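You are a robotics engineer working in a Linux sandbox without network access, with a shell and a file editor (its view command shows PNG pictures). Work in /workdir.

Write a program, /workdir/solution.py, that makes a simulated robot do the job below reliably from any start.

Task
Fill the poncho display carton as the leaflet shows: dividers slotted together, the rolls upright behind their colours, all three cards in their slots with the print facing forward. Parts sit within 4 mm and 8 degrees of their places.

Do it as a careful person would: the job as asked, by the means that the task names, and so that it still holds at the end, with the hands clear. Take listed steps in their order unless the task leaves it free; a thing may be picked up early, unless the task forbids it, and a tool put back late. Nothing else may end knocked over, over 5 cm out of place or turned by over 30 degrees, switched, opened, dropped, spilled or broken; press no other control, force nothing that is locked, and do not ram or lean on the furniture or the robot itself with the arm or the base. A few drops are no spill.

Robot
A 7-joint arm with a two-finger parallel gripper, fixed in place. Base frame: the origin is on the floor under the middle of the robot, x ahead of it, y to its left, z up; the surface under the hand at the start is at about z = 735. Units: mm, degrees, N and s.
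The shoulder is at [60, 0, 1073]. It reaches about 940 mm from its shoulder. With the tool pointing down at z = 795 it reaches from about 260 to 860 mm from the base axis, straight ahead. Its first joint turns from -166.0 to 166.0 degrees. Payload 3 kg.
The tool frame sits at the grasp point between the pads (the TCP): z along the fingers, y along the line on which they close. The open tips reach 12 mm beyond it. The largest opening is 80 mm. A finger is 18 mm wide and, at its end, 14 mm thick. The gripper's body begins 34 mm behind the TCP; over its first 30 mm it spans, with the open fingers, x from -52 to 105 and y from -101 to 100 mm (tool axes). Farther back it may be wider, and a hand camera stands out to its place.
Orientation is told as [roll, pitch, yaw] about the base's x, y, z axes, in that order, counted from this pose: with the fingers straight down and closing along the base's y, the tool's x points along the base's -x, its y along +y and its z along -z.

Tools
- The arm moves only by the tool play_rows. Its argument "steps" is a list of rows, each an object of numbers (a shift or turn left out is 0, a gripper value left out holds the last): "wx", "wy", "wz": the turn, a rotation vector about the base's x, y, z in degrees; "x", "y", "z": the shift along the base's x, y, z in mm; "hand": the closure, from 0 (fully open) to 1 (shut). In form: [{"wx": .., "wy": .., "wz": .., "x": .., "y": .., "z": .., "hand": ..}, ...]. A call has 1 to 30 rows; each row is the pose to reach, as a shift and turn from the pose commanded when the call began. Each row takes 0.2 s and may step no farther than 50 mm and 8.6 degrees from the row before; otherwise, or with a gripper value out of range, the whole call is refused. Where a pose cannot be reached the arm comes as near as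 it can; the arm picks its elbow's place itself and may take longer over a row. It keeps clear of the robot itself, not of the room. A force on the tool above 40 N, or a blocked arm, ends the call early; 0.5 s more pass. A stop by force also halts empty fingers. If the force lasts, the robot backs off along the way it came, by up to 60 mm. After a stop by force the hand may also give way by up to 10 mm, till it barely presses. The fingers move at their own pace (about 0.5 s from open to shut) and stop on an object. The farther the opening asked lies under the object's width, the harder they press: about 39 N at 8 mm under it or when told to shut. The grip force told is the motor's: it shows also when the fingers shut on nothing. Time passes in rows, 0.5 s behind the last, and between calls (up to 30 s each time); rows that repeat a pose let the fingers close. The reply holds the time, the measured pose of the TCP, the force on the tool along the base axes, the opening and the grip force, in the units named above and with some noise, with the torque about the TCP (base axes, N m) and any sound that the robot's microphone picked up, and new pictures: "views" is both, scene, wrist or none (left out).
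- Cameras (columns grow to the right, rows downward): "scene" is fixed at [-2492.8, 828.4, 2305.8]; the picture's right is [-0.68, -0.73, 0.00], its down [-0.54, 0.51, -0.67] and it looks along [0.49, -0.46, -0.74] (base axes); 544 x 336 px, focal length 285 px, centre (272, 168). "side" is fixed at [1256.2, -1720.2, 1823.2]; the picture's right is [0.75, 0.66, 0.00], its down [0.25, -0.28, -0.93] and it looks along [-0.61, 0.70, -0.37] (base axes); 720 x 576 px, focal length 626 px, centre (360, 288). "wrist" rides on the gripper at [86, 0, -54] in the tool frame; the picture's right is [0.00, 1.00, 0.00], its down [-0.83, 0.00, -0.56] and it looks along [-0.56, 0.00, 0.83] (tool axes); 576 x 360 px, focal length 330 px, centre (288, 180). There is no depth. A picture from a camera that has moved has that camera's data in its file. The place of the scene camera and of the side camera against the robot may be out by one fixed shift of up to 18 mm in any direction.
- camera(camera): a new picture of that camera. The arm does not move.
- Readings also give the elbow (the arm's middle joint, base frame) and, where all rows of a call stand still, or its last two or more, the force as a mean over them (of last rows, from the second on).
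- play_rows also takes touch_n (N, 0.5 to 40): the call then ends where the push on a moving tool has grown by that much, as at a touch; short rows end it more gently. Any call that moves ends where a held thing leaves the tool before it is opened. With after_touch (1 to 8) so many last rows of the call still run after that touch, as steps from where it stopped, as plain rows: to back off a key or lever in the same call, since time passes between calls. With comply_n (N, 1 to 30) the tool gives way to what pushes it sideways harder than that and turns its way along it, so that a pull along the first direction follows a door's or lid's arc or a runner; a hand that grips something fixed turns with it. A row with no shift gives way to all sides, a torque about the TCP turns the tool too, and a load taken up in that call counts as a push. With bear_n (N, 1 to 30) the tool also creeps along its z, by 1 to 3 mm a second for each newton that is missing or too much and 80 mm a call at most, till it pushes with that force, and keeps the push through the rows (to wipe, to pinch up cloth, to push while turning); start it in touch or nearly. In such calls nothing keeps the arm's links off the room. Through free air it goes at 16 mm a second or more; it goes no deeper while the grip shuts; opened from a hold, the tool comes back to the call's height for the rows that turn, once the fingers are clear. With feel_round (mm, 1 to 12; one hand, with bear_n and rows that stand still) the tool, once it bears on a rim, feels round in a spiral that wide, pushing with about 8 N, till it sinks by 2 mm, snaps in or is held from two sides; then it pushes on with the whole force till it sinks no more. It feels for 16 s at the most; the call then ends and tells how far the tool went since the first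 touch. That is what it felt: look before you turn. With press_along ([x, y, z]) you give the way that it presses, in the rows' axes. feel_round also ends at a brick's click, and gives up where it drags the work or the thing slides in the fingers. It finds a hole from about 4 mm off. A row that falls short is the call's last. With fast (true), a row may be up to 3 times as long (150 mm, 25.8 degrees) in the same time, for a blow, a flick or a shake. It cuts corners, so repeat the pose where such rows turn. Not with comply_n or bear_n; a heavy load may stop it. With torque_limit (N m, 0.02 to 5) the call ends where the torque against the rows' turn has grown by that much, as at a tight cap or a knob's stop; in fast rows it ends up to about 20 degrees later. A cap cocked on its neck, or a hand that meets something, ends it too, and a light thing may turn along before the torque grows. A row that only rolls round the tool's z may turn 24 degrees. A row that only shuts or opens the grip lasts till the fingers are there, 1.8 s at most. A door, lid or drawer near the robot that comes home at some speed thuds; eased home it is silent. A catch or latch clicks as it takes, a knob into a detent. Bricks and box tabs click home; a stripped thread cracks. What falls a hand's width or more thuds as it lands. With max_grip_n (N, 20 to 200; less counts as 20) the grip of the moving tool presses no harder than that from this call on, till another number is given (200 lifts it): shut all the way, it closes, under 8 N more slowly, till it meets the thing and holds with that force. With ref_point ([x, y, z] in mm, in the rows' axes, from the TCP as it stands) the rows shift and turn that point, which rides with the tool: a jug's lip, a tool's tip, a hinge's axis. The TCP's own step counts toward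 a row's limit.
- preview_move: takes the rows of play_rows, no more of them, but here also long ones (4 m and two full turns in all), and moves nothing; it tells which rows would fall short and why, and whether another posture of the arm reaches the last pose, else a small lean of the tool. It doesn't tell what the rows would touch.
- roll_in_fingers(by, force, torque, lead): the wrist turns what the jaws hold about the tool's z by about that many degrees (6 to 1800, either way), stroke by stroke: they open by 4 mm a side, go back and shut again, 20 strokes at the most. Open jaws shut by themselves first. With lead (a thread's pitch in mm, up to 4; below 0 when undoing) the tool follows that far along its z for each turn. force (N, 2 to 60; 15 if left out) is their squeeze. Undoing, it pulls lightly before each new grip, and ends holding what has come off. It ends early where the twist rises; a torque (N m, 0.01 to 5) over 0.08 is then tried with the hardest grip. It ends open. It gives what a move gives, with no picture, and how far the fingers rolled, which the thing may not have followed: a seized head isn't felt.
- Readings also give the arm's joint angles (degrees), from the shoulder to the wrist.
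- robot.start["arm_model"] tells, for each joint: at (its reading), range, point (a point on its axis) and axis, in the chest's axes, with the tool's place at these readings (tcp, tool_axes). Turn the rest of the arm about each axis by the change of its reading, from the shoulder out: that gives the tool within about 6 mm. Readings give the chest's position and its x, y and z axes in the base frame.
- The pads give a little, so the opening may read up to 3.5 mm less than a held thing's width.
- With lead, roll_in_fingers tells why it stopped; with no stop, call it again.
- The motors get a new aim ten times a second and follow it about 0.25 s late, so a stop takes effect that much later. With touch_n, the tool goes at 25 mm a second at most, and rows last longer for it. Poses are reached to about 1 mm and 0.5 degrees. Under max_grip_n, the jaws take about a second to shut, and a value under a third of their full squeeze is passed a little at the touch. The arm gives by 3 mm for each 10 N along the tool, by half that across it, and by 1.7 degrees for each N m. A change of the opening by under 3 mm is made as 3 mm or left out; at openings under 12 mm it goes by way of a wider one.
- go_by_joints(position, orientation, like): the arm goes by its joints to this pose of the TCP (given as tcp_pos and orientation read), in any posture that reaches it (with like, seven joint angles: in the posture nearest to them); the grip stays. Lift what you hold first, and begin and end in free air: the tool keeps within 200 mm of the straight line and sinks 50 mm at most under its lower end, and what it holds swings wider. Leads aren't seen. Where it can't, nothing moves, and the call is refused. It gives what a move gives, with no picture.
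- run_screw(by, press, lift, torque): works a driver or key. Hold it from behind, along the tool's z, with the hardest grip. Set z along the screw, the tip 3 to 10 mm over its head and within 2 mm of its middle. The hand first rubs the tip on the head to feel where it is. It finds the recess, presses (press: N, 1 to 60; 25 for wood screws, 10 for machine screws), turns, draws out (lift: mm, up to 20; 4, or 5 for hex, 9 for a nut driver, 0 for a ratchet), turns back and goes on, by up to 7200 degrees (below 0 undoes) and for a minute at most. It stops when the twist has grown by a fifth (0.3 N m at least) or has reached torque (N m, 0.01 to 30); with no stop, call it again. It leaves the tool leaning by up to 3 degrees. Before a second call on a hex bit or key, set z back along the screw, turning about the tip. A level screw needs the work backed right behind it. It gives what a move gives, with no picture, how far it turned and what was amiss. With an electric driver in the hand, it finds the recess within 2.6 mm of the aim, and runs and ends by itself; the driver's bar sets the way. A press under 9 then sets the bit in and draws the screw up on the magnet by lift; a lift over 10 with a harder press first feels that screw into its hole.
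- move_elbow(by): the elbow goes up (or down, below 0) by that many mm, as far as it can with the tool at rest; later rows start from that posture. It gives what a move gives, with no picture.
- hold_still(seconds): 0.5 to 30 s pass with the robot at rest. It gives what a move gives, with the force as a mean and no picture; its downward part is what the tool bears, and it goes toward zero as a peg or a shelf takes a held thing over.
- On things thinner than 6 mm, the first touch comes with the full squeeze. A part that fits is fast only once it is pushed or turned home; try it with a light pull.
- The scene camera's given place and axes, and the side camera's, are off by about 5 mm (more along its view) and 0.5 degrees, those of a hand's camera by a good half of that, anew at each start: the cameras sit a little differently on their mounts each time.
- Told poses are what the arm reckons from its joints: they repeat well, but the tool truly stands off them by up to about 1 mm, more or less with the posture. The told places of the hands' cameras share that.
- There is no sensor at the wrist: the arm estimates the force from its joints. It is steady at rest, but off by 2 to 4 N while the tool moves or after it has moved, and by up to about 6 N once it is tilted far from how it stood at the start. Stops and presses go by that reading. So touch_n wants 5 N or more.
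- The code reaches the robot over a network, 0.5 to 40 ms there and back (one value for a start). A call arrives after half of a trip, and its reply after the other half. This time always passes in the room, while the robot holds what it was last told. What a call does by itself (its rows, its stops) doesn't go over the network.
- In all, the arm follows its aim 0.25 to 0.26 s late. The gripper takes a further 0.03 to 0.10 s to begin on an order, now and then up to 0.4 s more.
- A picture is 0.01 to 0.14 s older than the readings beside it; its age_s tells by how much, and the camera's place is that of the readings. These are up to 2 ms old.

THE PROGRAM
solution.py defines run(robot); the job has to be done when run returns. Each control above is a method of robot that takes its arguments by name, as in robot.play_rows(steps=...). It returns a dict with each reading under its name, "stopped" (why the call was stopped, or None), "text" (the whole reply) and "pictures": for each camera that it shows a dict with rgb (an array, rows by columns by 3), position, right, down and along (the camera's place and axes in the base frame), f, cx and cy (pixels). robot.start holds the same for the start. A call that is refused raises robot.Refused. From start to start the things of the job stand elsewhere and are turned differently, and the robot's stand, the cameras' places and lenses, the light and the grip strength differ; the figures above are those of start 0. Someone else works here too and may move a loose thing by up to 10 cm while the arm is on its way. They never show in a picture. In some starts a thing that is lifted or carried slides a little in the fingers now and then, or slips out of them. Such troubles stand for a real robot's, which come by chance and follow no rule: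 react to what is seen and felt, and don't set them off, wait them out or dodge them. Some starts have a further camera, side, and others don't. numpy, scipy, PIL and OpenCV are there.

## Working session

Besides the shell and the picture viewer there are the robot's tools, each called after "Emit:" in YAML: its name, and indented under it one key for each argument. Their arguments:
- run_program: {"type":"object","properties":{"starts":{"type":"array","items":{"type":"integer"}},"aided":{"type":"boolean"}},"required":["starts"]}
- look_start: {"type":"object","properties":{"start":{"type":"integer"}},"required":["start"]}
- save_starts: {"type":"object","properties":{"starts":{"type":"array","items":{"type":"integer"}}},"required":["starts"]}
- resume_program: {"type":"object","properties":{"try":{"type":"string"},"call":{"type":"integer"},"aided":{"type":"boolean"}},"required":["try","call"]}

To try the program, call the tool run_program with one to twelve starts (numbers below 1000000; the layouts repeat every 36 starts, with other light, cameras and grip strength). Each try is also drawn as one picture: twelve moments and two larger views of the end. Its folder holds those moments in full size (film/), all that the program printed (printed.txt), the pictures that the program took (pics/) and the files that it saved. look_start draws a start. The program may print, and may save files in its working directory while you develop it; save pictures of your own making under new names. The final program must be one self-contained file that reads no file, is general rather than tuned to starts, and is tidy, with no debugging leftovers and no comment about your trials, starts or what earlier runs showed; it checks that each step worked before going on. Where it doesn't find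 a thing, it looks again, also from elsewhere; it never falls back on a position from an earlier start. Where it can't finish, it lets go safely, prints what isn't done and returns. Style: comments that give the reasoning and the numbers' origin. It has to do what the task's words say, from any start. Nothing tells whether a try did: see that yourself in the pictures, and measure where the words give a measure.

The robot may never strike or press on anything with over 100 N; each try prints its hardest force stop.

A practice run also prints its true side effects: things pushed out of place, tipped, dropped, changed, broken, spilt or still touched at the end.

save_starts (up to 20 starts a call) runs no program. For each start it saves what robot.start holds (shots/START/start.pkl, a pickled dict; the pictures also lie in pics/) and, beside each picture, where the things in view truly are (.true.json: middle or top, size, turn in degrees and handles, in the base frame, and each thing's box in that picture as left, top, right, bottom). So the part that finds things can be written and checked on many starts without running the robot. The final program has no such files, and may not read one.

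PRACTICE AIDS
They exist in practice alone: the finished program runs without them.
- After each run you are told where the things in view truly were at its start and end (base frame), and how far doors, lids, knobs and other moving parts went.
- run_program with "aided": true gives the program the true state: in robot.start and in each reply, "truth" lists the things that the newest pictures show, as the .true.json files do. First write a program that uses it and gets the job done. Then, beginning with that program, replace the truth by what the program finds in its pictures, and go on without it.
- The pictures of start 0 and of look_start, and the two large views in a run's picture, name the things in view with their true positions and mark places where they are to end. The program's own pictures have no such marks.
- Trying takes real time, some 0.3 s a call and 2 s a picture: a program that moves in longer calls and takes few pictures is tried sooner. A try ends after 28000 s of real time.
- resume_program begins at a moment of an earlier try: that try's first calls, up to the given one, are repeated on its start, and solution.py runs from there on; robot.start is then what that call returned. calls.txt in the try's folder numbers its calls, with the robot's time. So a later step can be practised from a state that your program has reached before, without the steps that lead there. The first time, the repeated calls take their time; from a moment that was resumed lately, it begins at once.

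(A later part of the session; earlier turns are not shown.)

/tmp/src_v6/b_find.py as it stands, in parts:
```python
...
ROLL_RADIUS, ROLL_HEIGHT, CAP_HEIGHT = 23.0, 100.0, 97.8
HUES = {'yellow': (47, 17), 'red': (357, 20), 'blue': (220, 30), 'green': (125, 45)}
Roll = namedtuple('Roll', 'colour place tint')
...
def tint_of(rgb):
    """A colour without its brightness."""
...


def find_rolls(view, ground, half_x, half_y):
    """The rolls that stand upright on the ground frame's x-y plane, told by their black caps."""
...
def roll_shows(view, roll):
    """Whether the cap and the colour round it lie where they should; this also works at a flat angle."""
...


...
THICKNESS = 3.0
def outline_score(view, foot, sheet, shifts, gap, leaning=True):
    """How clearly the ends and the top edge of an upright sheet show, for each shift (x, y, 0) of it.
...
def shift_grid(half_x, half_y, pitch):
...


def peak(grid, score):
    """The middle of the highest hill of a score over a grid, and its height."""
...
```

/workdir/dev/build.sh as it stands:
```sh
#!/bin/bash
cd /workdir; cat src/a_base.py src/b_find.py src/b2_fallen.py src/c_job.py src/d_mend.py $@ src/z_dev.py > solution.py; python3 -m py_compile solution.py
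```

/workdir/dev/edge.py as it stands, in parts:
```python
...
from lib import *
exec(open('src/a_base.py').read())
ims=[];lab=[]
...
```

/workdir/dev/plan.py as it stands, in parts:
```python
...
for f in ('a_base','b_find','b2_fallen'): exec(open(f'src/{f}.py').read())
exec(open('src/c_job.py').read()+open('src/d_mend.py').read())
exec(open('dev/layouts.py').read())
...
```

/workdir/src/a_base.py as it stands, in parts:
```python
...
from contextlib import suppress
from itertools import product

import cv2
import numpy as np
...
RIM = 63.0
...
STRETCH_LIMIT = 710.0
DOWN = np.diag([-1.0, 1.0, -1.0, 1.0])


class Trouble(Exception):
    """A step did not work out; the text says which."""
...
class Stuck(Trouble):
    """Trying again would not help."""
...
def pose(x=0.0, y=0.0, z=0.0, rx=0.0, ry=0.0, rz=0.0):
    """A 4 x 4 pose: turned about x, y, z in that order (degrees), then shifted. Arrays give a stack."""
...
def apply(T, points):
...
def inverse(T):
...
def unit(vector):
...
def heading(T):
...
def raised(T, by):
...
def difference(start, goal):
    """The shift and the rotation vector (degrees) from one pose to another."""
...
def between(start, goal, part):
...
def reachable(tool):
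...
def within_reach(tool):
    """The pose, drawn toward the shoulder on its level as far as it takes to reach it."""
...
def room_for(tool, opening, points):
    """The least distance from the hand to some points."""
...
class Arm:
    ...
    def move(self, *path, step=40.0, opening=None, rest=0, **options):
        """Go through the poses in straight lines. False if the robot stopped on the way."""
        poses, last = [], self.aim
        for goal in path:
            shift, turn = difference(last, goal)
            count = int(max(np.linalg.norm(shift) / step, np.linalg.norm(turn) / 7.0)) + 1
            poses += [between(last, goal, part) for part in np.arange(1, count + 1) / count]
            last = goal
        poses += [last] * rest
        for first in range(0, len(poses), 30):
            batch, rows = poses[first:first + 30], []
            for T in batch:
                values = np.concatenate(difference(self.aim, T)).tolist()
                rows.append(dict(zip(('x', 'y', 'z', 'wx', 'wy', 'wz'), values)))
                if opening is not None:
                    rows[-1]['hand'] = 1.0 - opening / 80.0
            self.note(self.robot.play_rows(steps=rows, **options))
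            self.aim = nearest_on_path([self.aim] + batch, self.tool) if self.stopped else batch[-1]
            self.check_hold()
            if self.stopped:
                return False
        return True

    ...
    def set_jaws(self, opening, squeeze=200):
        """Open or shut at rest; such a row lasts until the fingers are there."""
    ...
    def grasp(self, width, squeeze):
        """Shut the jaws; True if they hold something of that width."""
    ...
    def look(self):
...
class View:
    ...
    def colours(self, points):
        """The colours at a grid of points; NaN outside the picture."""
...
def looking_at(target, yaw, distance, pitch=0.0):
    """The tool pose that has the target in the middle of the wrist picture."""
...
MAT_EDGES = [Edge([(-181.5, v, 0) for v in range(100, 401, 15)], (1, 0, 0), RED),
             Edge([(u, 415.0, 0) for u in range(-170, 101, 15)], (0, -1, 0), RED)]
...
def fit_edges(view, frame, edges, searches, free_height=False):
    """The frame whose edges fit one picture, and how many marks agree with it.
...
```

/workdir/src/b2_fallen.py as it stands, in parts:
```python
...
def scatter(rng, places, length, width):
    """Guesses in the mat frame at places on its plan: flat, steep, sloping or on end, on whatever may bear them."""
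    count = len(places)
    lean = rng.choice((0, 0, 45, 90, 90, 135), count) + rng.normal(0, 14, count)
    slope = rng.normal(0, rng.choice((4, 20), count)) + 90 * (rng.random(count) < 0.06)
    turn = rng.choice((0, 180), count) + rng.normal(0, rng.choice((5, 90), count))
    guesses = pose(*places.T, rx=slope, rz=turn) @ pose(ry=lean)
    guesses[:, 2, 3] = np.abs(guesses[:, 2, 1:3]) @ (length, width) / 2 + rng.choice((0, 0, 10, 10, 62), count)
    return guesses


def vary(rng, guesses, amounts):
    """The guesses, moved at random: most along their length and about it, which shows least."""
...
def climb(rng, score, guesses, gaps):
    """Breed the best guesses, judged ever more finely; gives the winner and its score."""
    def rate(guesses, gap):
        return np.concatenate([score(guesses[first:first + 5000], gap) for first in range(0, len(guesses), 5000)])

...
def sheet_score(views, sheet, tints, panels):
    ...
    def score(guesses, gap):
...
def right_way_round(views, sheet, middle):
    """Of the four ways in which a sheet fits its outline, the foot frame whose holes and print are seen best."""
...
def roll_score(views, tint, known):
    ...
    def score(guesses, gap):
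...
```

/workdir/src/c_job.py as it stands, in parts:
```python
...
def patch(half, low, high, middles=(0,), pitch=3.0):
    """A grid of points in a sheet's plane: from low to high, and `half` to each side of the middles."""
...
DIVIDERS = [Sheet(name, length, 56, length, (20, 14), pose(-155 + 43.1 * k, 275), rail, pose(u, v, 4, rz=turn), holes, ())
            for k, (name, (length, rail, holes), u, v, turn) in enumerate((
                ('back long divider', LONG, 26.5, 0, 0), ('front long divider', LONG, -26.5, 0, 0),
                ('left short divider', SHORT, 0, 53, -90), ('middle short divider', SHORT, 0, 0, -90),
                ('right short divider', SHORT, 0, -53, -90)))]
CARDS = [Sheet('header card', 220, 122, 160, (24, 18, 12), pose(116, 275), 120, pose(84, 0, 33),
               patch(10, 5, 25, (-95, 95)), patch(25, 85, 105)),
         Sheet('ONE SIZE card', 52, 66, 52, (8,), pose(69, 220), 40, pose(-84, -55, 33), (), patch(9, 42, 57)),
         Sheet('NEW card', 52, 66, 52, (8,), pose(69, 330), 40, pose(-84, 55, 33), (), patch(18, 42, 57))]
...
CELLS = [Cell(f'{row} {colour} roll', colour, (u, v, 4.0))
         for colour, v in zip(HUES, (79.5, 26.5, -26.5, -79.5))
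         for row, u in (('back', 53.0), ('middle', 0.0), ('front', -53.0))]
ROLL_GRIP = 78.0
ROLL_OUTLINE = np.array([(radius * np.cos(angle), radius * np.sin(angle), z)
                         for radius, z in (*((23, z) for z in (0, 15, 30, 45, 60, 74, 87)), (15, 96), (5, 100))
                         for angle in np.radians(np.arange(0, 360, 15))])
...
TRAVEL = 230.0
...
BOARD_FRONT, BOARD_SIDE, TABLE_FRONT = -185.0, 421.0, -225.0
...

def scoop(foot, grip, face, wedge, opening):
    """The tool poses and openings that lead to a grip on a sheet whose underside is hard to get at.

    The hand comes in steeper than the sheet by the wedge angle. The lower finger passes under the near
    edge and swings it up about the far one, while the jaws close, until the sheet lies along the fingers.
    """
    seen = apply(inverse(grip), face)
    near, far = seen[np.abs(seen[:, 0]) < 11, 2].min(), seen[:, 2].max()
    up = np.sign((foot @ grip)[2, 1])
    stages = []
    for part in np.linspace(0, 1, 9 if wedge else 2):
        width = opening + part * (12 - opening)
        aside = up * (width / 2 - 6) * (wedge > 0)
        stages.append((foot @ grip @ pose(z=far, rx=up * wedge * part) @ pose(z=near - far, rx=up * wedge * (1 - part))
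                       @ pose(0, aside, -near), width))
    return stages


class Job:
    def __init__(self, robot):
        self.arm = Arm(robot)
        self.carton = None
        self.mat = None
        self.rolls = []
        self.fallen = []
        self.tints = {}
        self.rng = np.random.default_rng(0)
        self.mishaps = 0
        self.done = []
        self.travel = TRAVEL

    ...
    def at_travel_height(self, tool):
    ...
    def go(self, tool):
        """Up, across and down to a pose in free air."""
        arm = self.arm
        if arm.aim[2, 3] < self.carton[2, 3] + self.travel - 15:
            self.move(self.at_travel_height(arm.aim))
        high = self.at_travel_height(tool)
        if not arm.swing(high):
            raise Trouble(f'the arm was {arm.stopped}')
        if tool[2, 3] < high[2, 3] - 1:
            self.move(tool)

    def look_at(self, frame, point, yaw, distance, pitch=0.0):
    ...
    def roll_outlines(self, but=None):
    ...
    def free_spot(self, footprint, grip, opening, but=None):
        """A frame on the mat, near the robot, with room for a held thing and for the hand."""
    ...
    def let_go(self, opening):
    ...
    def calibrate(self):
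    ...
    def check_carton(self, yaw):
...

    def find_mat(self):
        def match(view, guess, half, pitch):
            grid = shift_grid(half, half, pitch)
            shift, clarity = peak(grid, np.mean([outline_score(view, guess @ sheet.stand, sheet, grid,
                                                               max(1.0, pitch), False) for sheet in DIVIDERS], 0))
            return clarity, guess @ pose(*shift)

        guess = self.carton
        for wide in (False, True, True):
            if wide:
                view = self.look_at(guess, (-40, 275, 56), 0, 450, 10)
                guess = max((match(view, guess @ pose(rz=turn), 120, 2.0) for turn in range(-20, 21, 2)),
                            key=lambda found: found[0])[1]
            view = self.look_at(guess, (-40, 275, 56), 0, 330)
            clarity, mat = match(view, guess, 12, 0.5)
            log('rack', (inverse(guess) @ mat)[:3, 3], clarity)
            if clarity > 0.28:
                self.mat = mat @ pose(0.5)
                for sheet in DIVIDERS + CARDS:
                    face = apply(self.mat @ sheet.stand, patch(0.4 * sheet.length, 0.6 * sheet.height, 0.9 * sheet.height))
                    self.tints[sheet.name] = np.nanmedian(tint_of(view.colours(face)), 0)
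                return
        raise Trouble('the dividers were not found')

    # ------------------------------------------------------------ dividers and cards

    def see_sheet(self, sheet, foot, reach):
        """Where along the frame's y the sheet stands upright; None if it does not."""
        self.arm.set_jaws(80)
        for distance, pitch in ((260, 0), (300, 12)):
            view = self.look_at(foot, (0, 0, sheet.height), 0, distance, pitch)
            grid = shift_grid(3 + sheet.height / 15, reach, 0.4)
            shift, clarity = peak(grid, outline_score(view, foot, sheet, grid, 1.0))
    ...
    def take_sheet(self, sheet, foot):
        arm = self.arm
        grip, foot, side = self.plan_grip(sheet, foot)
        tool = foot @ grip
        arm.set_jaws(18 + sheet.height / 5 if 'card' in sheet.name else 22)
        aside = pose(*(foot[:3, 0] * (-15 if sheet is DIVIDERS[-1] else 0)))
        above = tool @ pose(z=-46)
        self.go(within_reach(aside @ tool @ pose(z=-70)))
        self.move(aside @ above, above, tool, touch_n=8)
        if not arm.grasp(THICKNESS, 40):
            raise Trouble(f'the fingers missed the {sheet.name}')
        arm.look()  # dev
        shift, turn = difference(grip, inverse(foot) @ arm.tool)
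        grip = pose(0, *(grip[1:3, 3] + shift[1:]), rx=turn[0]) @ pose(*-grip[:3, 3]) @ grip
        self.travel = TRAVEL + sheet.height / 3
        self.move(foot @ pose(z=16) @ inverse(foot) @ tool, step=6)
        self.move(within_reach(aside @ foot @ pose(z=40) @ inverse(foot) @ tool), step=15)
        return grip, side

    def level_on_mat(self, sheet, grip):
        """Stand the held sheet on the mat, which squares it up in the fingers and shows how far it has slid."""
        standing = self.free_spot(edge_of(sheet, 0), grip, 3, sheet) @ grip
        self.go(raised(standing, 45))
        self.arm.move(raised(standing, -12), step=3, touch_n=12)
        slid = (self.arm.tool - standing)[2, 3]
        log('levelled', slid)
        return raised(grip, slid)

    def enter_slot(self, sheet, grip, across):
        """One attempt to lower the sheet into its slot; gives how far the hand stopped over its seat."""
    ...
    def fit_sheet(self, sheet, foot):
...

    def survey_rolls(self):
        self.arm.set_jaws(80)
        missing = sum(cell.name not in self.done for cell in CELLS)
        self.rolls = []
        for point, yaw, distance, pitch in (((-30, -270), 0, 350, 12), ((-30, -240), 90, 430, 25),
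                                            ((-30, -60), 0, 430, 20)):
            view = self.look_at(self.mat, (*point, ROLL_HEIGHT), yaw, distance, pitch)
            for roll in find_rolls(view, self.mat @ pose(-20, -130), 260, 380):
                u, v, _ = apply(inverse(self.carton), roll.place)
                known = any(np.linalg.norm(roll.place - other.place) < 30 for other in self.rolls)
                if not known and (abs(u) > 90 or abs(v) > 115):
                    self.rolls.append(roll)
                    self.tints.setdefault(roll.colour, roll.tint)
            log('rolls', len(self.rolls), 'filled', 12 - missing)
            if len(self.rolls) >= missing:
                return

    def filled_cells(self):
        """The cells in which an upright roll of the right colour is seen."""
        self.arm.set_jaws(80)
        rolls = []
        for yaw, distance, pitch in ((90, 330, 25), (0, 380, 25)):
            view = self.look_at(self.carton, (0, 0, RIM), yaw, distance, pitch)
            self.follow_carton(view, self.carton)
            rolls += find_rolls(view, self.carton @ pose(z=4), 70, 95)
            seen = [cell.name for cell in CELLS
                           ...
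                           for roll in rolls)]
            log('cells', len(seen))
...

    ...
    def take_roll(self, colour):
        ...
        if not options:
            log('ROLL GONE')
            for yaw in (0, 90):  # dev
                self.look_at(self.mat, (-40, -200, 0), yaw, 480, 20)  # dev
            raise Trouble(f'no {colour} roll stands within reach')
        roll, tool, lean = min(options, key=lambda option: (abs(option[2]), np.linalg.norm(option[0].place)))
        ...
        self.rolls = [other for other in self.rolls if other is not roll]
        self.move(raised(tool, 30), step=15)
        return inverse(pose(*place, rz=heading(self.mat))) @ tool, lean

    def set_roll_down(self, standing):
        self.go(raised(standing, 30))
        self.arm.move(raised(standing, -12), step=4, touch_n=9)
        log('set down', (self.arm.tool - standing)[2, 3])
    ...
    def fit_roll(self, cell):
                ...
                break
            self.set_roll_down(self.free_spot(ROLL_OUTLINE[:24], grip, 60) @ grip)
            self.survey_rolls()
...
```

View /tmp/m.png

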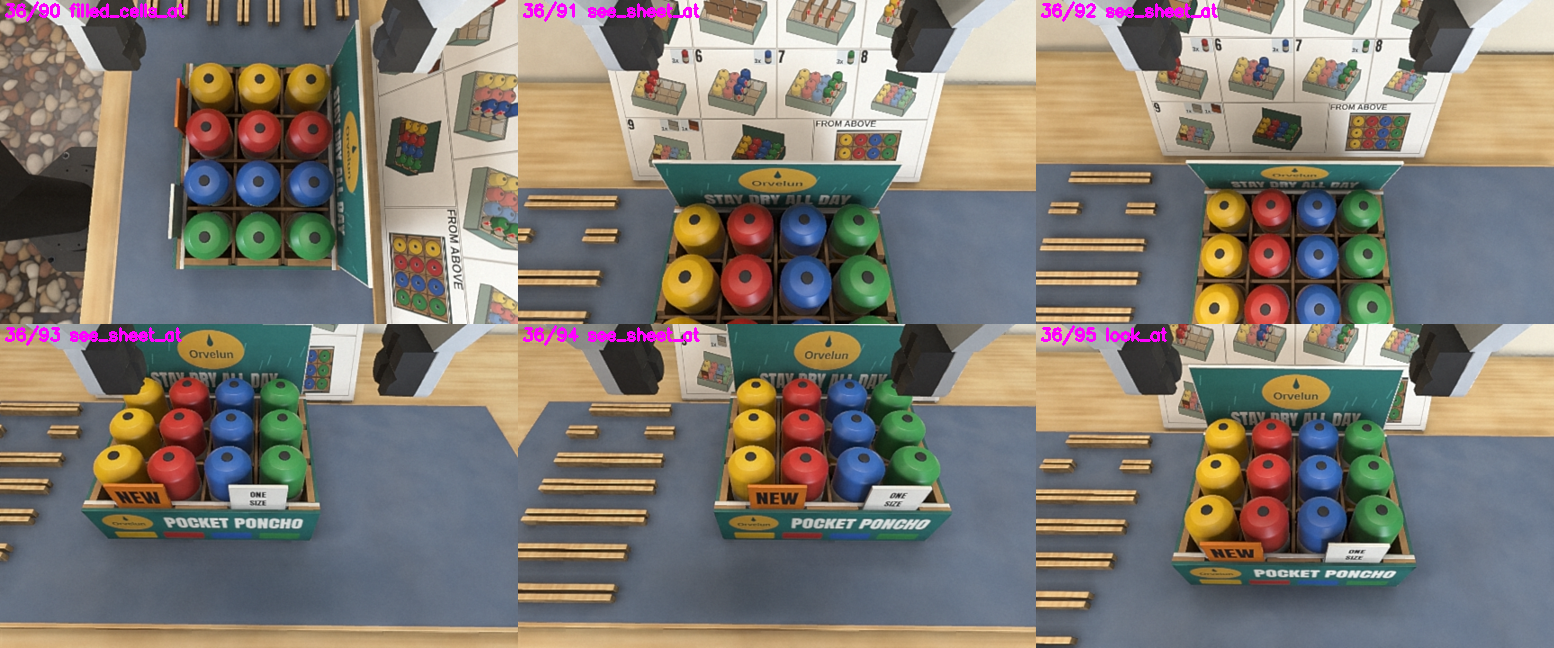

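```bash
cd /workdir; python3 - <<'E'
p='src/b2_fallen.py'; s=open(p).read()
s=s.replace("rng.choice((0, 0, 10, 10, 62), count)","rng.choice((0, 0, 0, 10, 10, 10, 62, 62, 100), count)")
open(p,'w').write(s)

p='src/c_job.py'; s=open(p).read()
s=s.replace('''        if tool[2, 3] < high[2, 3] - 1:
            self.move(tool)
''','''        if tool[2, 3] < high[2, 3] - 1:
            self.move(tool, touch_n=15)
''')
a=s.index('    def find_mat'); b=s.index('    # ------------------------------------------------------------ dividers and cards')
s=s[:a]+'''    def find_mat(self, guess):
        """Measure the mat by its front and left edges; gives the picture, which shows the stands."""
        waiting = [sheet for sheet in DIVIDERS + CARDS if sheet.name not in self.done]
        grid = shift_grid(120, 120, 2.0)

        def match(view, mat):
            shift, clarity = peak(grid, sum(outline_score(view, mat @ sheet.stand, sheet, grid, 2.0, False)
                                            for sheet in waiting))
            return clarity, mat @ pose(*shift)

        self.arm.set_jaws(80)
        for pitch in (0, 10, 20):
            view = self.look_at(guess, (-50, 275, 56), 0, 335, pitch / 2)
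            mat, agree = fit_edges(view, guess, MAT_EDGES, (12.0, 2.0))
            log('rack', (inverse(guess) @ mat)[:3, 3], agree)
            if agree >= 10:
                self.mat = mat
                return view
            view = self.look_at(guess, (-40, 275, 56), 0, 450, pitch)
            guess = max((match(view, guess @ pose(rz=turn)) for turn in range(-20, 21, 2)), key=first)[1]
        raise Trouble('the stands were not found')

    def learn_tints(self, view):
        for sheet in DIVIDERS + CARDS:
            face = patch(0.4 * sheet.length, 0.6 * sheet.height, 0.9 * sheet.height)
            self.tints[sheet.name] = np.nanmedian(tint_of(view.colours(apply(self.mat @ sheet.stand, face))), 0)

'''+s[b:]
s=s.replace('''        self.travel = TRAVEL + sheet.height / 3
        self.move(foot @ pose(z=16)''','''        self.travel = TRAVEL + sheet.height / 3
        self.held = sheet, grip
        self.move(foot @ pose(z=16)''')
s=s.replace('''        self.mishaps = 0
''','''        self.mishaps = 0
        self.held = None
''')
s=s.replace('''        log('levelled', slid)
        return raised(grip, slid)
''','''        log('levelled', slid)
        self.held = sheet, raised(grip, slid)
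        return self.held[1]
''')
a=s.index('    def survey_rolls'); b=s.index('    def filled_cells')
s=s[:a]+'''    def survey_rolls(self):
        """Find the rolls that stand on the mat. Two pictures must agree, or a cap at another height could mislead."""
        self.arm.set_jaws(80)
        missing = sum(cell.name not in self.done for cell in CELLS)
        views, sightings = [], []
        for point, yaw, distance, pitch in (((-30, -270), 0, 350, 12), ((-30, -240), 90, 430, 25),
                                            ((-30, -60), 0, 430, 20), ((-30, 0), 90, 430, 25)):
            views.append(self.look_at(self.mat, (*point, ROLL_HEIGHT), yaw, distance, pitch))
            sightings += find_rolls(views[-1], self.mat @ pose(-20, -130), 260, 380)
            self.rolls = []
            for roll in sightings:
                u, v, _ = apply(inverse(self.carton), roll.place)
                known = any(np.linalg.norm(roll.place - other.place) < 30 for other in self.rolls)
                if not known and (abs(u) > 90 or abs(v) > 115) and sum(roll_shows(view, roll) for view in views) > 1:
                    self.rolls.append(roll)
                    self.tints.setdefault(roll.colour, roll.tint)
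            log('rolls', len(self.rolls), 'filled', 12 - missing) if len(views) > 1 else 0
            if len(self.rolls) >= missing:
                return

'''+s[b:]
s=s.replace('''            log('ROLL GONE')
            for yaw in (0, 90):  # dev
                self.look_at(self.mat, (-40, -200, 0), yaw, 480, 20)  # dev
''','')
s=s.replace('''        self.move(raised(tool, 30), step=15)
        return inverse(pose(*place, rz=heading(self.mat))) @ tool, lean

    def set_roll_down(self, standing):
        self.go(raised(standing, 30))
''','''        self.held = None, inverse(pose(*place, rz=heading(self.mat))) @ tool
        self.move(raised(tool, 30), step=15)
        return self.held[1], lean

    def set_roll_down(self, grip):
        standing = self.free_spot(ROLL_OUTLINE[:24], grip, 60) @ grip
        self.go(raised(standing, 30))
''')
s=s.replace("self.set_roll_down(self.free_spot(ROLL_OUTLINE[:24], grip, 60) @ grip)","self.set_roll_down(grip)")
open(p,'w').write(s)

p='src/a_base.py'; s=open(p).read()
s=s.replace("from itertools import product\n","from itertools import product\nfrom operator import itemgetter\n")
s=s.replace('''DOWN = np.diag([-1.0, 1.0, -1.0, 1.0])
''','''DOWN = np.diag([-1.0, 1.0, -1.0, 1.0])
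first = itemgetter(0)
''')
s=s.replace('''        for first in range(0, len(poses), 30):
            batch, rows = poses[first:first + 30], []''','''        for index in range(0, len(poses), 30):
            batch, rows = poses[index:index + 30], []''')
open(p,'w').write(s)
p='src/b2_fallen.py'; s=open(p).read()
s=s.replace("score(guesses[first:first + 5000], gap) for first in","score(guesses[index:index + 5000], gap) for index in")
open(p,'w').write(s)
E
cat > src/d_mend.py <<'E'
    # ------------------------------------------------------------ after a mishap

    def views_round(self, place):
        """Pictures of a place on the mat's plan from all sides that the arm reaches."""
        self.arm.set_jaws(80)
        views, target = [], apply(self.mat, (*place, 20))
        for yaw, pitch in ((-80, 0), (0, 0), (0, 30), (90, 0), (180, 0)):
            tools = [self.at_travel_height(looking_at(target, heading(self.mat) + yaw + turn, 380, pitch))
                     for turn in (0, -20, 20, -40, 40)]
            tool = next(filter(reachable, tools), None)
            if tool is not None:
                self.go(tool)
                views.append(self.arm.look())
        return views

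    def search(self, score, way, size, gaps, earlier=None):
        """The best guess at a thing that lies near a way (two points on the mat's plan), and its score."""
        def in_front_of_leaflet(guesses, gap):
            return score(guesses, gap) * (apply(inverse(self.mat), guesses[:, :3, 3])[:, 0] < 150)

        places = np.linspace(*way, 250000) + self.rng.normal(0, 60, (250000, 2))
        guesses = self.mat @ scatter(self.rng, places, *size)
        if earlier is not None:
            guesses[::50] = vary(self.rng, np.tile(earlier, (5000, 1, 1)), np.linspace(0, 15, 5000))
        guess, clarity = climb(self.rng, in_front_of_leaflet, guesses, gaps)
        log('FOUND', *(inverse(self.mat) @ guess)[:3, [3, 1, 0]].T, clarity)
        return guess, clarity

    def on_plan(self, frame):
        return (inverse(self.mat) @ frame)[:2, 3]

    def find_fallen_sheet(self, sheet, expected):
        """The foot frame of a sheet, sought where it is expected, then all along its way to the carton."""
        tints = [self.tints[sheet.name]] + [self.tints['ONE SIZE card']] * ('card' in sheet.name)
        panels = np.array([apply(foot, np.array([(0, -1, 0), (0, 1, 0), (0, 1, 2), (0, -1, 2)]) * (0, length, height) / 2)
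                           for foot, length, height in self.panels(sheet)])
        ways = [(sheet.stand[:2, 3], (-40, 0)), ((-40, 0), (-40, 0)), ((-40, 350), (-40, -350))]
        views, guess = [], None
        if expected is not None:
            guess = expected @ pose(z=sheet.height / 2)
            ways.insert(0, (self.on_plan(guess),) * 2)
        for way in ways:
            place = np.mean(way, 0)
            for _ in range(2):
                views = views[-10:] + self.views_round(place)
                guess, clarity = self.search(sheet_score(views, sheet, tints, panels), way, (sheet.length, sheet.height),
                                             (10, 7, 5, 4, 3, 2.2, 1.6, 1.2), guess)
                place, looked_at = self.on_plan(guess), place
                if clarity > 0.6 and np.linalg.norm(place - looked_at) < 70:
                    break
            if clarity > (0.52 if 'card' in sheet.name else 0.58):
                return right_way_round(views, sheet, guess)
        raise Stuck(f'the {sheet.name} was not found')

    def plan_rescue(self, sheet, foot):
        """The hand's poses and openings that pick a fallen sheet up, the grip, and how it goes into its stand."""
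        face, clutter = face_of(sheet), self.clutter(sheet)
        rim = patch(sheet.length / 2 - 12, 12 + 30 * (sheet.tab < sheet.length), sheet.height - 12, pitch=14)
        rim = rim[((rim == rim.min(0)) | (rim == rim.max(0)))[:, 1:].any(1)]
        stand, options = self.mat @ sheet.stand, []
        for point, angle, side in product(rim, range(-180, 180, 15), (90, -90)):
            grip = pose(*point, rx=angle) @ pose(rz=side) @ DOWN
            if (foot @ grip)[2, 2] > 0.4 or room_for(grip, 20, face) < 5:
                continue
            for regrips, standing in ways_to_stand(sheet):
                tool = stand @ standing @ grip
                if tool[2, 2] < -0.2 and self.room(tool, 14, clutter) > 3 and reachable(raised(tool, 45)):
                    options += [(40 * regrips + 20 * tool[2, 2] + abs(point[1]) / 10 + wedge + opening / 20,
                                 wedge, opening, grip, standing)
                                for wedge in (0, 15, 30, 45, 55) for opening in (16, 26, 50, 80)]
                    break
        for cost, wedge, opening, grip, standing in sorted(options, key=first):
            stages = scoop(foot, grip, face, wedge, opening)
            entry, last = stages[0][0], stages[-1][0]
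            if (all(self.room(tool, opening, clutter) > 2 for tool in (entry, entry @ pose(z=-30), last))
                    and room_for(entry, opening, apply(foot, face)) > 3 and reachable(raised(last, 40))):
                log('RESCUE', cost, wedge, opening, grip[:3, 3], grip[:3, 2], standing[:3, 2], entry[:3, 2] @ self.mat[:3, :3])
                return stages, grip, standing
        return None

    def plan_push(self, sheet, foot):
        """The tool's poses before and after a push that slides a lying sheet toward the table's edge."""
        clutter, face = self.clutter(sheet), apply(foot, face_of(sheet))
        middle = foot @ pose(z=sheet.height / 2)

        def overlap(shift):
            x, y, z = apply(inverse(pose(*shift) @ middle), clutter).T
            inside = (np.abs(y) < sheet.length / 2 - 3) & (np.abs(z) < sheet.height / 2 - 3)
            return (x * np.sign(middle[2, 0]))[inside].max(initial=0.0)

        u = apply(inverse(self.mat), face)[:, 0]
        left = min(u.min() - (TABLE_FRONT - 32), u.mean() - (TABLE_FRONT + 11))
        options = []
        for quarter, most in product(range(4), (50, 25)):
            across, along = (sheet.length, sheet.height) if quarter % 2 else (sheet.height, sheet.length)
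            side = middle @ pose(rx=90 * quarter) @ pose(z=across / 2)
            way = -unit([*side[:2, 2], 0.0])
            toward = -way @ self.mat[:3, 0]
            length = min(most, left / max(toward, 0.1))
            if abs(side[2, 2]) > 0.7 or toward < -0.1 or length < 4 or overlap(length * way) > overlap(0 * way) + 1.5:
                continue
            if quarter == 2 and sheet.tab < sheet.length:
                along = sheet.tab
            for offset, aside, ahead, yaw in product((0, -0.4, 0.4, -0.7, 0.7, -0.95, 0.95), (0, -10, 10, -20, 20, -35, 35),
                                                     (0, 15, 30), (0, 90, 180, 270)):
                front, flank = (14, 9) if yaw % 180 else (9, 14)
                tool = (pose(*apply(side, (0, offset * along / 2, 0)), rz=np.degrees(np.arctan2(way[1], way[0])))
                        @ pose(rx=aside, ry=ahead) @ pose(-front, np.sign(aside) * flank, 12, rz=yaw) @ DOWN)
                cost = 20 * abs(offset) + (abs(aside) + ahead) / 5 - length * (toward + 0.1)
                options.append((cost, pose(*(-6 * way)) @ tool, pose(*(length * way)) @ tool))
        for cost, start, end in sorted(options, key=first):
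            path = [between(start, end, part) for part in (0, 0.5, 1)]
            for up in np.arange(-7, 2.1, 0.5):
                if all(self.room(raised(tool, up), 0, clutter) > 0.3 for tool in path):
                    if room_for(raised(start, up), 0, face) > 3 and reachable(raised(start, 40)):
                        log('PUSH', cost, up, *(inverse(self.mat) @ start)[:3, [3, 2, 1]].T, (end - start)[:3, 3] @ self.mat[:3, :3])
                        return raised(start, up), raised(end, up)
                    break
        raise Stuck(f'the {sheet.name} lies where the fingers can neither get under it nor push it')

    def push(self, sheet, foot):
        """Slide a lying sheet a short way; gives the foot frame where it is then expected."""
        arm = self.arm
        start, end = self.plan_push(sheet, foot)
        arm.set_jaws(0, 20)
        self.go(raised(start, 25))
        self.move(raised(start, 6), step=8, touch_n=10)
        touched = not arm.move(raised(start, -3), step=1.5, touch_n=6)
        up = max((arm.tool - start)[2, 3] + 1.0, -1.0) if touched else 0.0
        log('PUSHING', touched, (arm.tool - start)[2, 3])
        self.move(raised(start, up))
        arm.move(raised(end, up), step=4, touch_n=7)
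        log('PUSHED', (arm.tool - end)[:3, 3] @ self.mat[:3, :3])
        arm.look()  # dev
        shift = (arm.tool - start)[:2, 3]
        self.move(pose(*(-4 * unit((end - start)[:3, 3]))) @ arm.aim, raised(arm.aim, 40), step=12)
        return pose(*shift) @ foot

    def pick_up(self, stages):
        arm = self.arm
        entry, opening = stages[0]
        arm.set_jaws(opening)
        self.go(within_reach(raised(entry @ pose(z=-40), 30)))
        self.move(entry @ pose(z=-40), touch_n=10)
        arm.look()  # dev
        arm.move(entry, step=4, touch_n=8)
        log('ENTRY', difference(entry, arm.tool)[0])
        arm.look()  # dev
        for tool, opening in stages[1:]:
            self.move(tool, opening=opening)
        arm.look()  # dev
        if not arm.grasp(THICKNESS, 40):
            log('SCOOP MISSED')
            self.let_go(22)
        return arm.held_width is not None

    def put_in_stand(self, sheet, grip):
        arm = self.arm
        for _ in range(3):
            grip = self.level_on_mat(sheet, grip)
            standing = self.mat @ sheet.stand @ grip
            self.go(raised(standing, 35))
            for across in (0.0, -1.0, 1.0, -2.0, 2.0):
                tool = pose(*(across * self.mat[:3, 0])) @ standing
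                self.move(raised(tool, 18), step=8)
                arm.move(tool, step=3, touch_n=7)
                log('STAND', across, (arm.tool - tool)[2, 3])
                if (arm.tool - tool)[2, 3] < 5:
                    arm.set_jaws(14)
                    self.move(arm.aim @ pose(z=-40), step=12)
                    return
        raise Stuck(f'the {sheet.name} does not go back into its stand')

    def restand(self, sheet):
        """Find a sheet that is not where it should be, and bring it back into its stand."""
        self.check_carton(0)
        self.find_mat(self.mat)
        expected = None
        for _ in range(14):
            self.travel = TRAVEL + 30
            foot = self.find_fallen_sheet(sheet, expected)
            off = inverse(self.mat @ sheet.stand) @ foot
            log('OFF', off[:3, 3], off[0, 0], off[2, 2])
            if (np.all(np.abs(off[:3, 3]) < (5, 22, 4)) and off[2, 2] > 0.98
                    and (off[0, 0] > 0 or 'divider' in sheet.name)):
                return
            plan = self.plan_rescue(sheet, foot)
            if plan is None:
                expected = self.push(sheet, foot)
                continue
            stages, grip, standing = plan
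            expected = foot
            if self.pick_up(stages):
                face = apply(inverse(grip), face_of(sheet))
                hang = max(np.max(-face @ tool[2, :3]) for tool in (self.arm.aim, standing @ grip))
                self.travel = max(TRAVEL, 180 + hang)
                self.held = sheet, standing @ grip
                self.move(raised(self.arm.aim, 40), step=8)
                self.arm.look()  # dev
                self.put_in_stand(sheet, standing @ grip)
                expected = self.mat @ sheet.stand @ standing
        raise Stuck(f'the {sheet.name} could not be brought back into its stand')

    def find_fallen_rolls(self):
        """Look for the rolls that stand neither on the mat nor in their cells."""
        self.fallen, views = [], []
        for colour in HUES:
            wanted = sum(cell.colour == colour and cell.name not in self.done for cell in CELLS)
            for _ in range(wanted - sum(roll.colour == colour for roll in self.rolls)):
                views = views or self.views_round((-40, -280)) + self.views_round((-40, -40))
                guess = None
                for _ in range(2):
                    if guess is not None:
                        views += self.views_round(self.on_plan(guess))
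                    guess, clarity = self.search(roll_score(views, self.tints[colour], self.roll_outlines()),
                                                 ((-40, -400), (-40, 120)), (ROLL_HEIGHT, 2 * ROLL_RADIUS),
                                                 (9, 7, 5, 4, 3, 2.2), guess)
                if clarity > 0.13:
                    self.fallen.append(guess @ pose(rx=-90) @ pose(z=-ROLL_HEIGHT / 2))

    def plan_raising(self, foot):
        """The tool's pose for taking a fallen roll, and the grip; None if it is hemmed in."""
        clutter = self.clutter(foot)
        for lean, height in product((0, 20, 35, 45, 55, 65, 75, 90), (ROLL_GRIP, 62, 45)):
            options = []
            for way, turn in product((-1, 1), range(0, 360, 10)):
                grip = pose(z=height, ry=way * lean) @ DOWN
                tool = foot @ pose(rz=turn) @ grip
                if (abs(tool[2, 1]) < 0.3 and tool[2, 2] < -0.6 and reachable(raised(tool, 60))
                        and room_for(grip, 50, ROLL_OUTLINE) > 1):
                    room = self.room(tool, 62, clutter)
                    if room > 3:
                        options.append((min(room, 10) - 10 * abs(tool[2, 1]), tool, grip))
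            if options:
                _, tool, grip = max(options, key=first)
                log('RAISE', lean, height, _, tool[:3, 2] @ self.mat[:3, :3])
                with suppress(Trouble):
                    self.free_spot(ROLL_OUTLINE[:24], grip, 60, foot)
                    return foot, tool, grip
        return None

    def tidy_rolls(self):
        """Take stock of the rolls and stand up those that have fallen, as far as there is room."""
        self.travel = TRAVEL + 30
        for _ in range(8):
            self.done += [name for name in self.filled_cells() if name not in self.done]
            self.survey_rolls()
            self.find_fallen_rolls()
            plan = next(filter(None, map(self.plan_raising, self.fallen)), None)
            if plan is None:
                return
            foot, tool, grip = plan
            self.arm.set_jaws(62)
            self.go(raised(tool, 60))
            self.arm.look()  # dev
            self.arm.move(tool, step=6, touch_n=8)
            log('REACHED', difference(tool, self.arm.tool)[0])
            if self.arm.grasp(2 * ROLL_RADIUS, 25):
                self.fallen = [other for other in self.fallen if other is not foot]
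                self.travel, self.held = TRAVEL + 30, (None, grip)
                self.move(raised(tool, 60), step=15)
                self.set_roll_down(grip)
            else:
                log('ROLL MISSED')
                self.let_go(62)

    # ------------------------------------------------------------ all of it

    def empty_hand(self):
        """Put back what is still held, and draw the open hand away."""
        sheet, grip = self.held if self.arm.held_width else (None, None)
        with suppress(Lost):
            if sheet:
                self.put_in_stand(sheet, grip)
            elif grip is not None:
                self.set_roll_down(grip)
        self.let_go(min(80, max(22, self.arm.opening + 10)))

    def recover(self, trouble):
        log('TROUBLE', trouble)
        self.mishaps += 1
        if isinstance(trouble, Stuck) or self.mishaps > 12:
            raise trouble
        self.empty_hand()

    def fit_sheets(self, sheets):
        for sheet in sheets:
            in_doubt = False
            while sheet.name not in self.done:
                try:
                    if in_doubt:
                        self.restand(sheet)
                    foot = self.see_sheet(sheet, self.mat @ sheet.stand, 25)
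                    if foot is None:
                        raise Trouble(f'the {sheet.name} is not in its stand')
                    self.fit_sheet(sheet, foot)
                    self.done.append(sheet.name)
                except Trouble as trouble:
                    self.recover(trouble)
                    in_doubt = in_doubt or not isinstance(trouble, Lost)

    def fit_rolls(self):
        in_doubt = False
        while any(cell.name not in self.done for cell in CELLS):
            try:
                if in_doubt:
                    self.tidy_rolls()
                    in_doubt = False
                    continue
                empty = [cell for cell in CELLS if cell.name not in self.done]
                cell = next((cell for cell in empty if any(roll.colour == cell.colour for roll in self.rolls)), empty[0])
                self.fit_roll(cell)
                self.done.append(cell.name)
            except Trouble as trouble:
                self.recover(trouble)
                in_doubt = True

    def do(self):
        self.calibrate()
        self.learn_tints(self.find_mat(self.carton))
        self.survey_rolls()
        self.fit_sheets(DIVIDERS)
        self.fit_rolls()
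        self.fit_sheets(CARDS)
        filled = self.filled_cells()
        cards = [card.name for card in CARDS
                 if self.see_sheet(card._replace(tab=card.length), self.carton @ card.seat, 4) is not None]
        log('FINAL', len(filled), len(cards))
        self.look_at(self.carton, (0, 0, RIM), 0, 330)


def run(robot):
    Job(robot).do()
E
python3 - <<'E'
p='/workdir/src/c_job.py'; s=open(p).read()
s=s.replace('''def scoop(foot''','''def face_of(sheet):
    face = patch(sheet.length / 2, 0, sheet.height, pitch=4)
    return face[(np.abs(face[:, 1]) <= sheet.tab / 2) | (face[:, 2] >= 30)]


def ways_to_stand(sheet):
    """The ways in which a sheet can go into its stand, with the regrips that each leaves to do."""
    for quarters, turn in product((0, 1, -1, 2), (0, 180)):
        foot = (pose(z=(sheet.length if quarters % 2 else sheet.height) / 2, rx=90 * quarters, rz=turn)
                @ pose(z=-sheet.height / 2))
        yield max(abs(quarters), turn > 0 and 'card' in sheet.name), foot


def scoop(foot''')
open(p,'w').write(s)
E
cat > dev/resc.py <<'E'
import sys,time; sys.path.insert(0,'dev')
from lib import *
exec(''.join(open('src/'+f).read() for f in ('a_base.py','b_find.py','b2_fallen.py','c_job.py','d_mend.py')))
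def log(*a): print('   ',*[round(x,1) if isinstance(x,float) else x for x in a])
ALL=DIVIDERS+CARDS
cases=[(567,1,(-141,273.4,12),(0,1,0),(0,0,1)),(667,4,(-88,144,0),(.97,.22,0),(0,0,1)),(617,2,(-96,184,9.7),(.55,.83,.11),(-.06,-.1,.99)),(717,2,(-170.5,75.5,0),(.5,.87,0),(0,0,1)),(717,3,(-54.8,275,11),(0,1,0),(0,0,1)),
(567,2,(-191,275,1),(0,1,0),(-.31,0,.95)),(717,2,(-191,275,1),(0,1,0),(-.31,0,.95)),(567,2,(-213,150,-10),(0,1,0),(0,0,1)),(717,0,(-213,20,-10),(0,1,0),(0,0,1)),(567,3,(-135,20,0),(0,1,0),(0,0,1)),(672,0,(13.5,-45,42.3),(-.02,.94,-.34),(0,.34,.94)),
(667,6,(-40,160,0),(.6,.8,0),(0,0,1)),(667,5,(-40,270,12),(.1,1,0),(0,0,1))]
for n,(r,k,c,y,x) in enumerate(cases):
    if len(sys.argv)>1 and str(n) not in sys.argv: continue
    M=pose(rz=45)@pose(r,0,746)
    J=Job.__new__(Job); J.mat=J.carton=M; J.fallen=[]; J.done=[o.name for o in ALL[:k]]+([c.name for c in CELLS] if k>4 else [])
    J.rolls=[] if k>4 else [Roll('red',apply(M,(-143+82*i,v,0)),0) for i in range(4) for v in (-190,-272,-354)]
    x=unit(x); y=unit(np.array(y)-x*(x@y)); z=np.cross(x,y)
    T=pose(*c); T[:3,:3]=np.c_[x,y,z]; sheet=ALL[k]
    foot=M@T@pose(z=-sheet.height/2)
    print(n,r,sheet.name)
    for step in range(7):
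        t=time.time(); print('  at',J.on_plan(foot@pose(z=sheet.height/2)))
        if J.plan_rescue(sheet,foot): print('    ',round(time.time()-t)); break
        t1=time.time()
        try: a,b=J.plan_push(sheet,foot)
        except Trouble as e: print('   ',e); break
        d=(b-a)[:3,3]; foot=pose(*(d-6*unit(d)))@foot; print('    ',round(t1-t),round(time.time()-t1))
E
export OMP_NUM_THREADS=1; python3 dev/resc.py 0 1 2 3 4 5 > /tmp/f1.txt 2>&1 & python3 dev/resc.py 6 7 8 9 10 11 12 > /tmp/f2.txt 2>&1; wait; cat /tmp/f1.txt /tmp/f2.txt
```

```text
0 567 front long divider
  at [-141.   273.4]
    PUSH -55.0 0.5 [-98.  273.4  24. ] [ 0.  0. -1.] [ 0. -1.  0.] [-56.  -0.   0.]
     4 0
  at [-191.   273.4]
    PUSH -25.3 0.5 [-148.   273.4   24. ] [ 0.  0. -1.] [ 0. -1.  0.] [-29.   0.   0.]
     4 0
  at [-214.   273.4]
    RESCUE 21.2 30 26 [ 0.  98.5 44. ] [ 0.  0. -1.] [0. 0. 1.] [ 0.87  0.   -0.5 ]
     1
1 667 right short divider
  at [-88. 144.]
    PUSH -41.8 1.0 [  1.25 166.44  16.06] [ 0.08 -0.33 -0.94] [-0.21  0.92 -0.34] [-54.61 -12.39   0.  ]
     2 1
  at [-136.76  132.94]
    PUSH -38.9 0.5 [-41.2  150.15  14.35] [ 0.08 -0.33 -0.94] [-0.98 -0.22 -0.  ] [-44.8  -10.16   0.  ]
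     2 0
  at [-175.71  124.11]
    RESCUE 30.0 0 16 [  0. -65.  44.] [ 0.    0.87 -0.5 ] [0. 1. 0.] [ 0.96 -0.3   0.  ]
     1
2 617 left short divider
  at [-96. 184.]
    PUSH -24.6 -6.0 [-52.05 270.6   30.76] [ 0.  0. -1.] [0.55 0.83 0.  ] [-30.94 -46.68   0.  ]
     3 1
  at [-123.62  142.32]
    PUSH -35.7 0.5 [-73.71 145.97  27.07] [ 0.22 -0.14 -0.97] [-0.55 -0.83  0.  ] [-46.7   30.91   0.  ]
     3 1
  at [-165.32  169.92]
    PUSH -30.8 -6.0 [-112.02  250.33   30.7 ] [ 0.  0. -1.] [0.55 0.83 0.  ] [-29.41 -44.37   0.  ]
     3 0
  at [-191.41  130.55]
    RESCUE 2.3 15 16 [  0. -65.  44.] [ 0.  0. -1.] [0. 0. 1.] [ 0.82 -0.51 -0.26]
     1
3 717 left short divider
  at [-170.5   75.5]
    PUSH -24.6 0.5 [-118.39  157.43   14.35] [ 0.3  -0.17 -0.94] [0.5  0.87 0.  ] [-26.85 -46.71   0.  ]
     3 0
  at [-194.36   33.99]
    RESCUE 3.5 15 26 [  0. -65.  44.] [ 0.   -0.26 -0.97] [0. 0. 1.] [ 0.68 -0.68 -0.26]
     1
4 717 middle short divider
  at [-54.8 275. ]
    PUSH -55.0 1.5 [-11.8 275.   23. ] [ 0.  0. -1.] [0. 1. 0.] [-56.   0.   0.]
     3 0
  at [-104.8  275. ]
    PUSH -55.0 1.5 [-61.8 275.   23. ] [ 0.  0. -1.] [ 0. -1.  0.] [-56.   0.   0.]
     3 0
  at [-154.8  275. ]
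    PUSH -55.0 1.5 [-111.8  275.    23. ] [ 0.  0. -1.] [ 0. -1.  0.] [-56.   0.   0.]
     3 0
  at [-204.8  275. ]
    PUSH -10.1 1.5 [-161.8  275.    23. ] [ 0.  0. -1.] [ 0. -1.  0.] [-15.2   0.    0. ]
     3 0
  at [-214.  275.]
    RESCUE 31.8 45 50 [ 0.   36.11 44.  ] [ 0.   -0.26 -0.97] [0. 0. 1.] [ 0.68 -0.18 -0.71]
     1
5 567 left short divider
  at [-191.  275.]
    PUSH -22.3 0.0 [-152.79  275.     23.61] [ 0.26  0.   -0.97] [ 0. -1.  0.] [-29.   0.   0.]
     3 1
  at [-214.  275.]
    the left short divider lies where the fingers can neither get under it nor push it
6 717 left short divider
  at [-191.  275.]
    PUSH -22.3 0.0 [-152.79  275.     23.61] [ 0.26  0.   -0.97] [ 0. -1.  0.] [-29.  -0.   0.]
     3 1
  at [-214.  275.]
    the left short divider lies where the fingers can neither get under it nor push it
7 567 left short divider
  at [-213.  150.]
    RESCUE 48.2 55 80 [ 0. 65. 44.] [ 0.   -0.5  -0.87] [0. 0. 1.] [ 0.5  -0.29 -0.82]
     2
8 717 back long divider
  at [-213.   20.]
    PUSH -1.0 -0.5 [-213.   150.5    2. ] [ 0.  0. -1.] [0. 1. 0.] [ -0. -16.   0.]
     4 0
  at [-213.   10.]
    PUSH -1.0 -0.5 [-213.   140.5    2. ] [ 0.  0. -1.] [0. 1. 0.] [ -0. -16.   0.]
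     4 0
  at [-213.    0.]
    PUSH -1.0 -0.5 [-213.   125.5    2. ] [ 0.  0. -1.] [ 1. -0.  0.] [ -0. -16.   0.]
     4 0
  at [-213.  -10.]
    PUSH -1.0 -0.5 [-213.   115.5    2. ] [ 0.  0. -1.] [ 1. -0.  0.] [ -0. -16.   0.]
     4 0
  at [-213.  -20.]
    PUSH -1.0 -0.5 [-213.   105.5    2. ] [ 0.  0. -1.] [ 1. -0.  0.] [ -0. -16.   0.]
     4 0
  at [-213.  -30.]
    PUSH -1.0 -0.5 [-213.    95.5    2. ] [ 0.  0. -1.] [ 1. -0.  0.] [ -0. -16.   0.]
     4 0
  at [-213.  -40.]
    PUSH -1.0 -0.5 [-213.    85.5    2. ] [ 0.  0. -1.] [ 1. -0.  0.] [ -0. -16.   0.]
     4 0
9 567 middle short divider
  at [-135.   20.]
    PUSH 3.0 0.5 [-146.2  117.    12. ] [ 0.  0. -1.] [0. 1. 0.] [  0. -56.   0.]
     3 5
  at [-135.  -30.]
    PUSH 3.0 0.5 [-146.2   67.    12. ] [ 0.  0. -1.] [0. 1. 0.] [ -0. -56.   0.]
     3 5
  at [-135.  -80.]
    the middle short divider lies where the fingers can neither get under it nor push it
10 672 back long divider
  at [ 13.5 -45. ]
    PUSH -55.0 1.5 [ 61.49 -44.1   54.11] [ 0.  0. -1.] [1.   0.02 0.  ] [-55.99  -1.05   0.  ]
     5 0
  at [-36.49 -45.94]
    PUSH -1.0 -7.0 [ -22.26 -164.58   94.13] [ 0.17  0.   -0.98] [-0.98 -0.02 -0.17] [-0.66 30.99  0.  ]
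     5 0
  at [-37.02 -20.95]
    the back long divider lies where the fingers can neither get under it nor push it
11 667 ONE SIZE card
  at [-40. 160.]
    the ONE SIZE card lies where the fingers can neither get under it nor push it
12 667 header card
  at [-40. 270.]
    PUSH -51.8 0.5 [ 32.23 262.78  25.92] [ 0.26 -0.03 -0.97] [-0.1 -1.   0. ] [-55.72   5.57   0.  ]
     3 1
  at [-89.75 274.98]
    PUSH -54.8 0.5 [-14.13 267.41  24.  ] [ 0.  0. -1.] [0.1 1.  0. ] [-55.72   5.57   0.  ]
     3 0
  at [-139.5   279.95]
    PUSH -50.5 0.5 [-63.88 272.39  24.  ] [ 0.  0. -1.] [-0.1 -1.   0. ] [-51.82   5.18   0.  ]
     3 0
  at [-185.36  284.54]
    RESCUE -12.2 0 16 [  0. -70. 110.] [ 0.  0. -1.] [0. 0. 1.] [ 1.  -0.1  0. ]
     1
```

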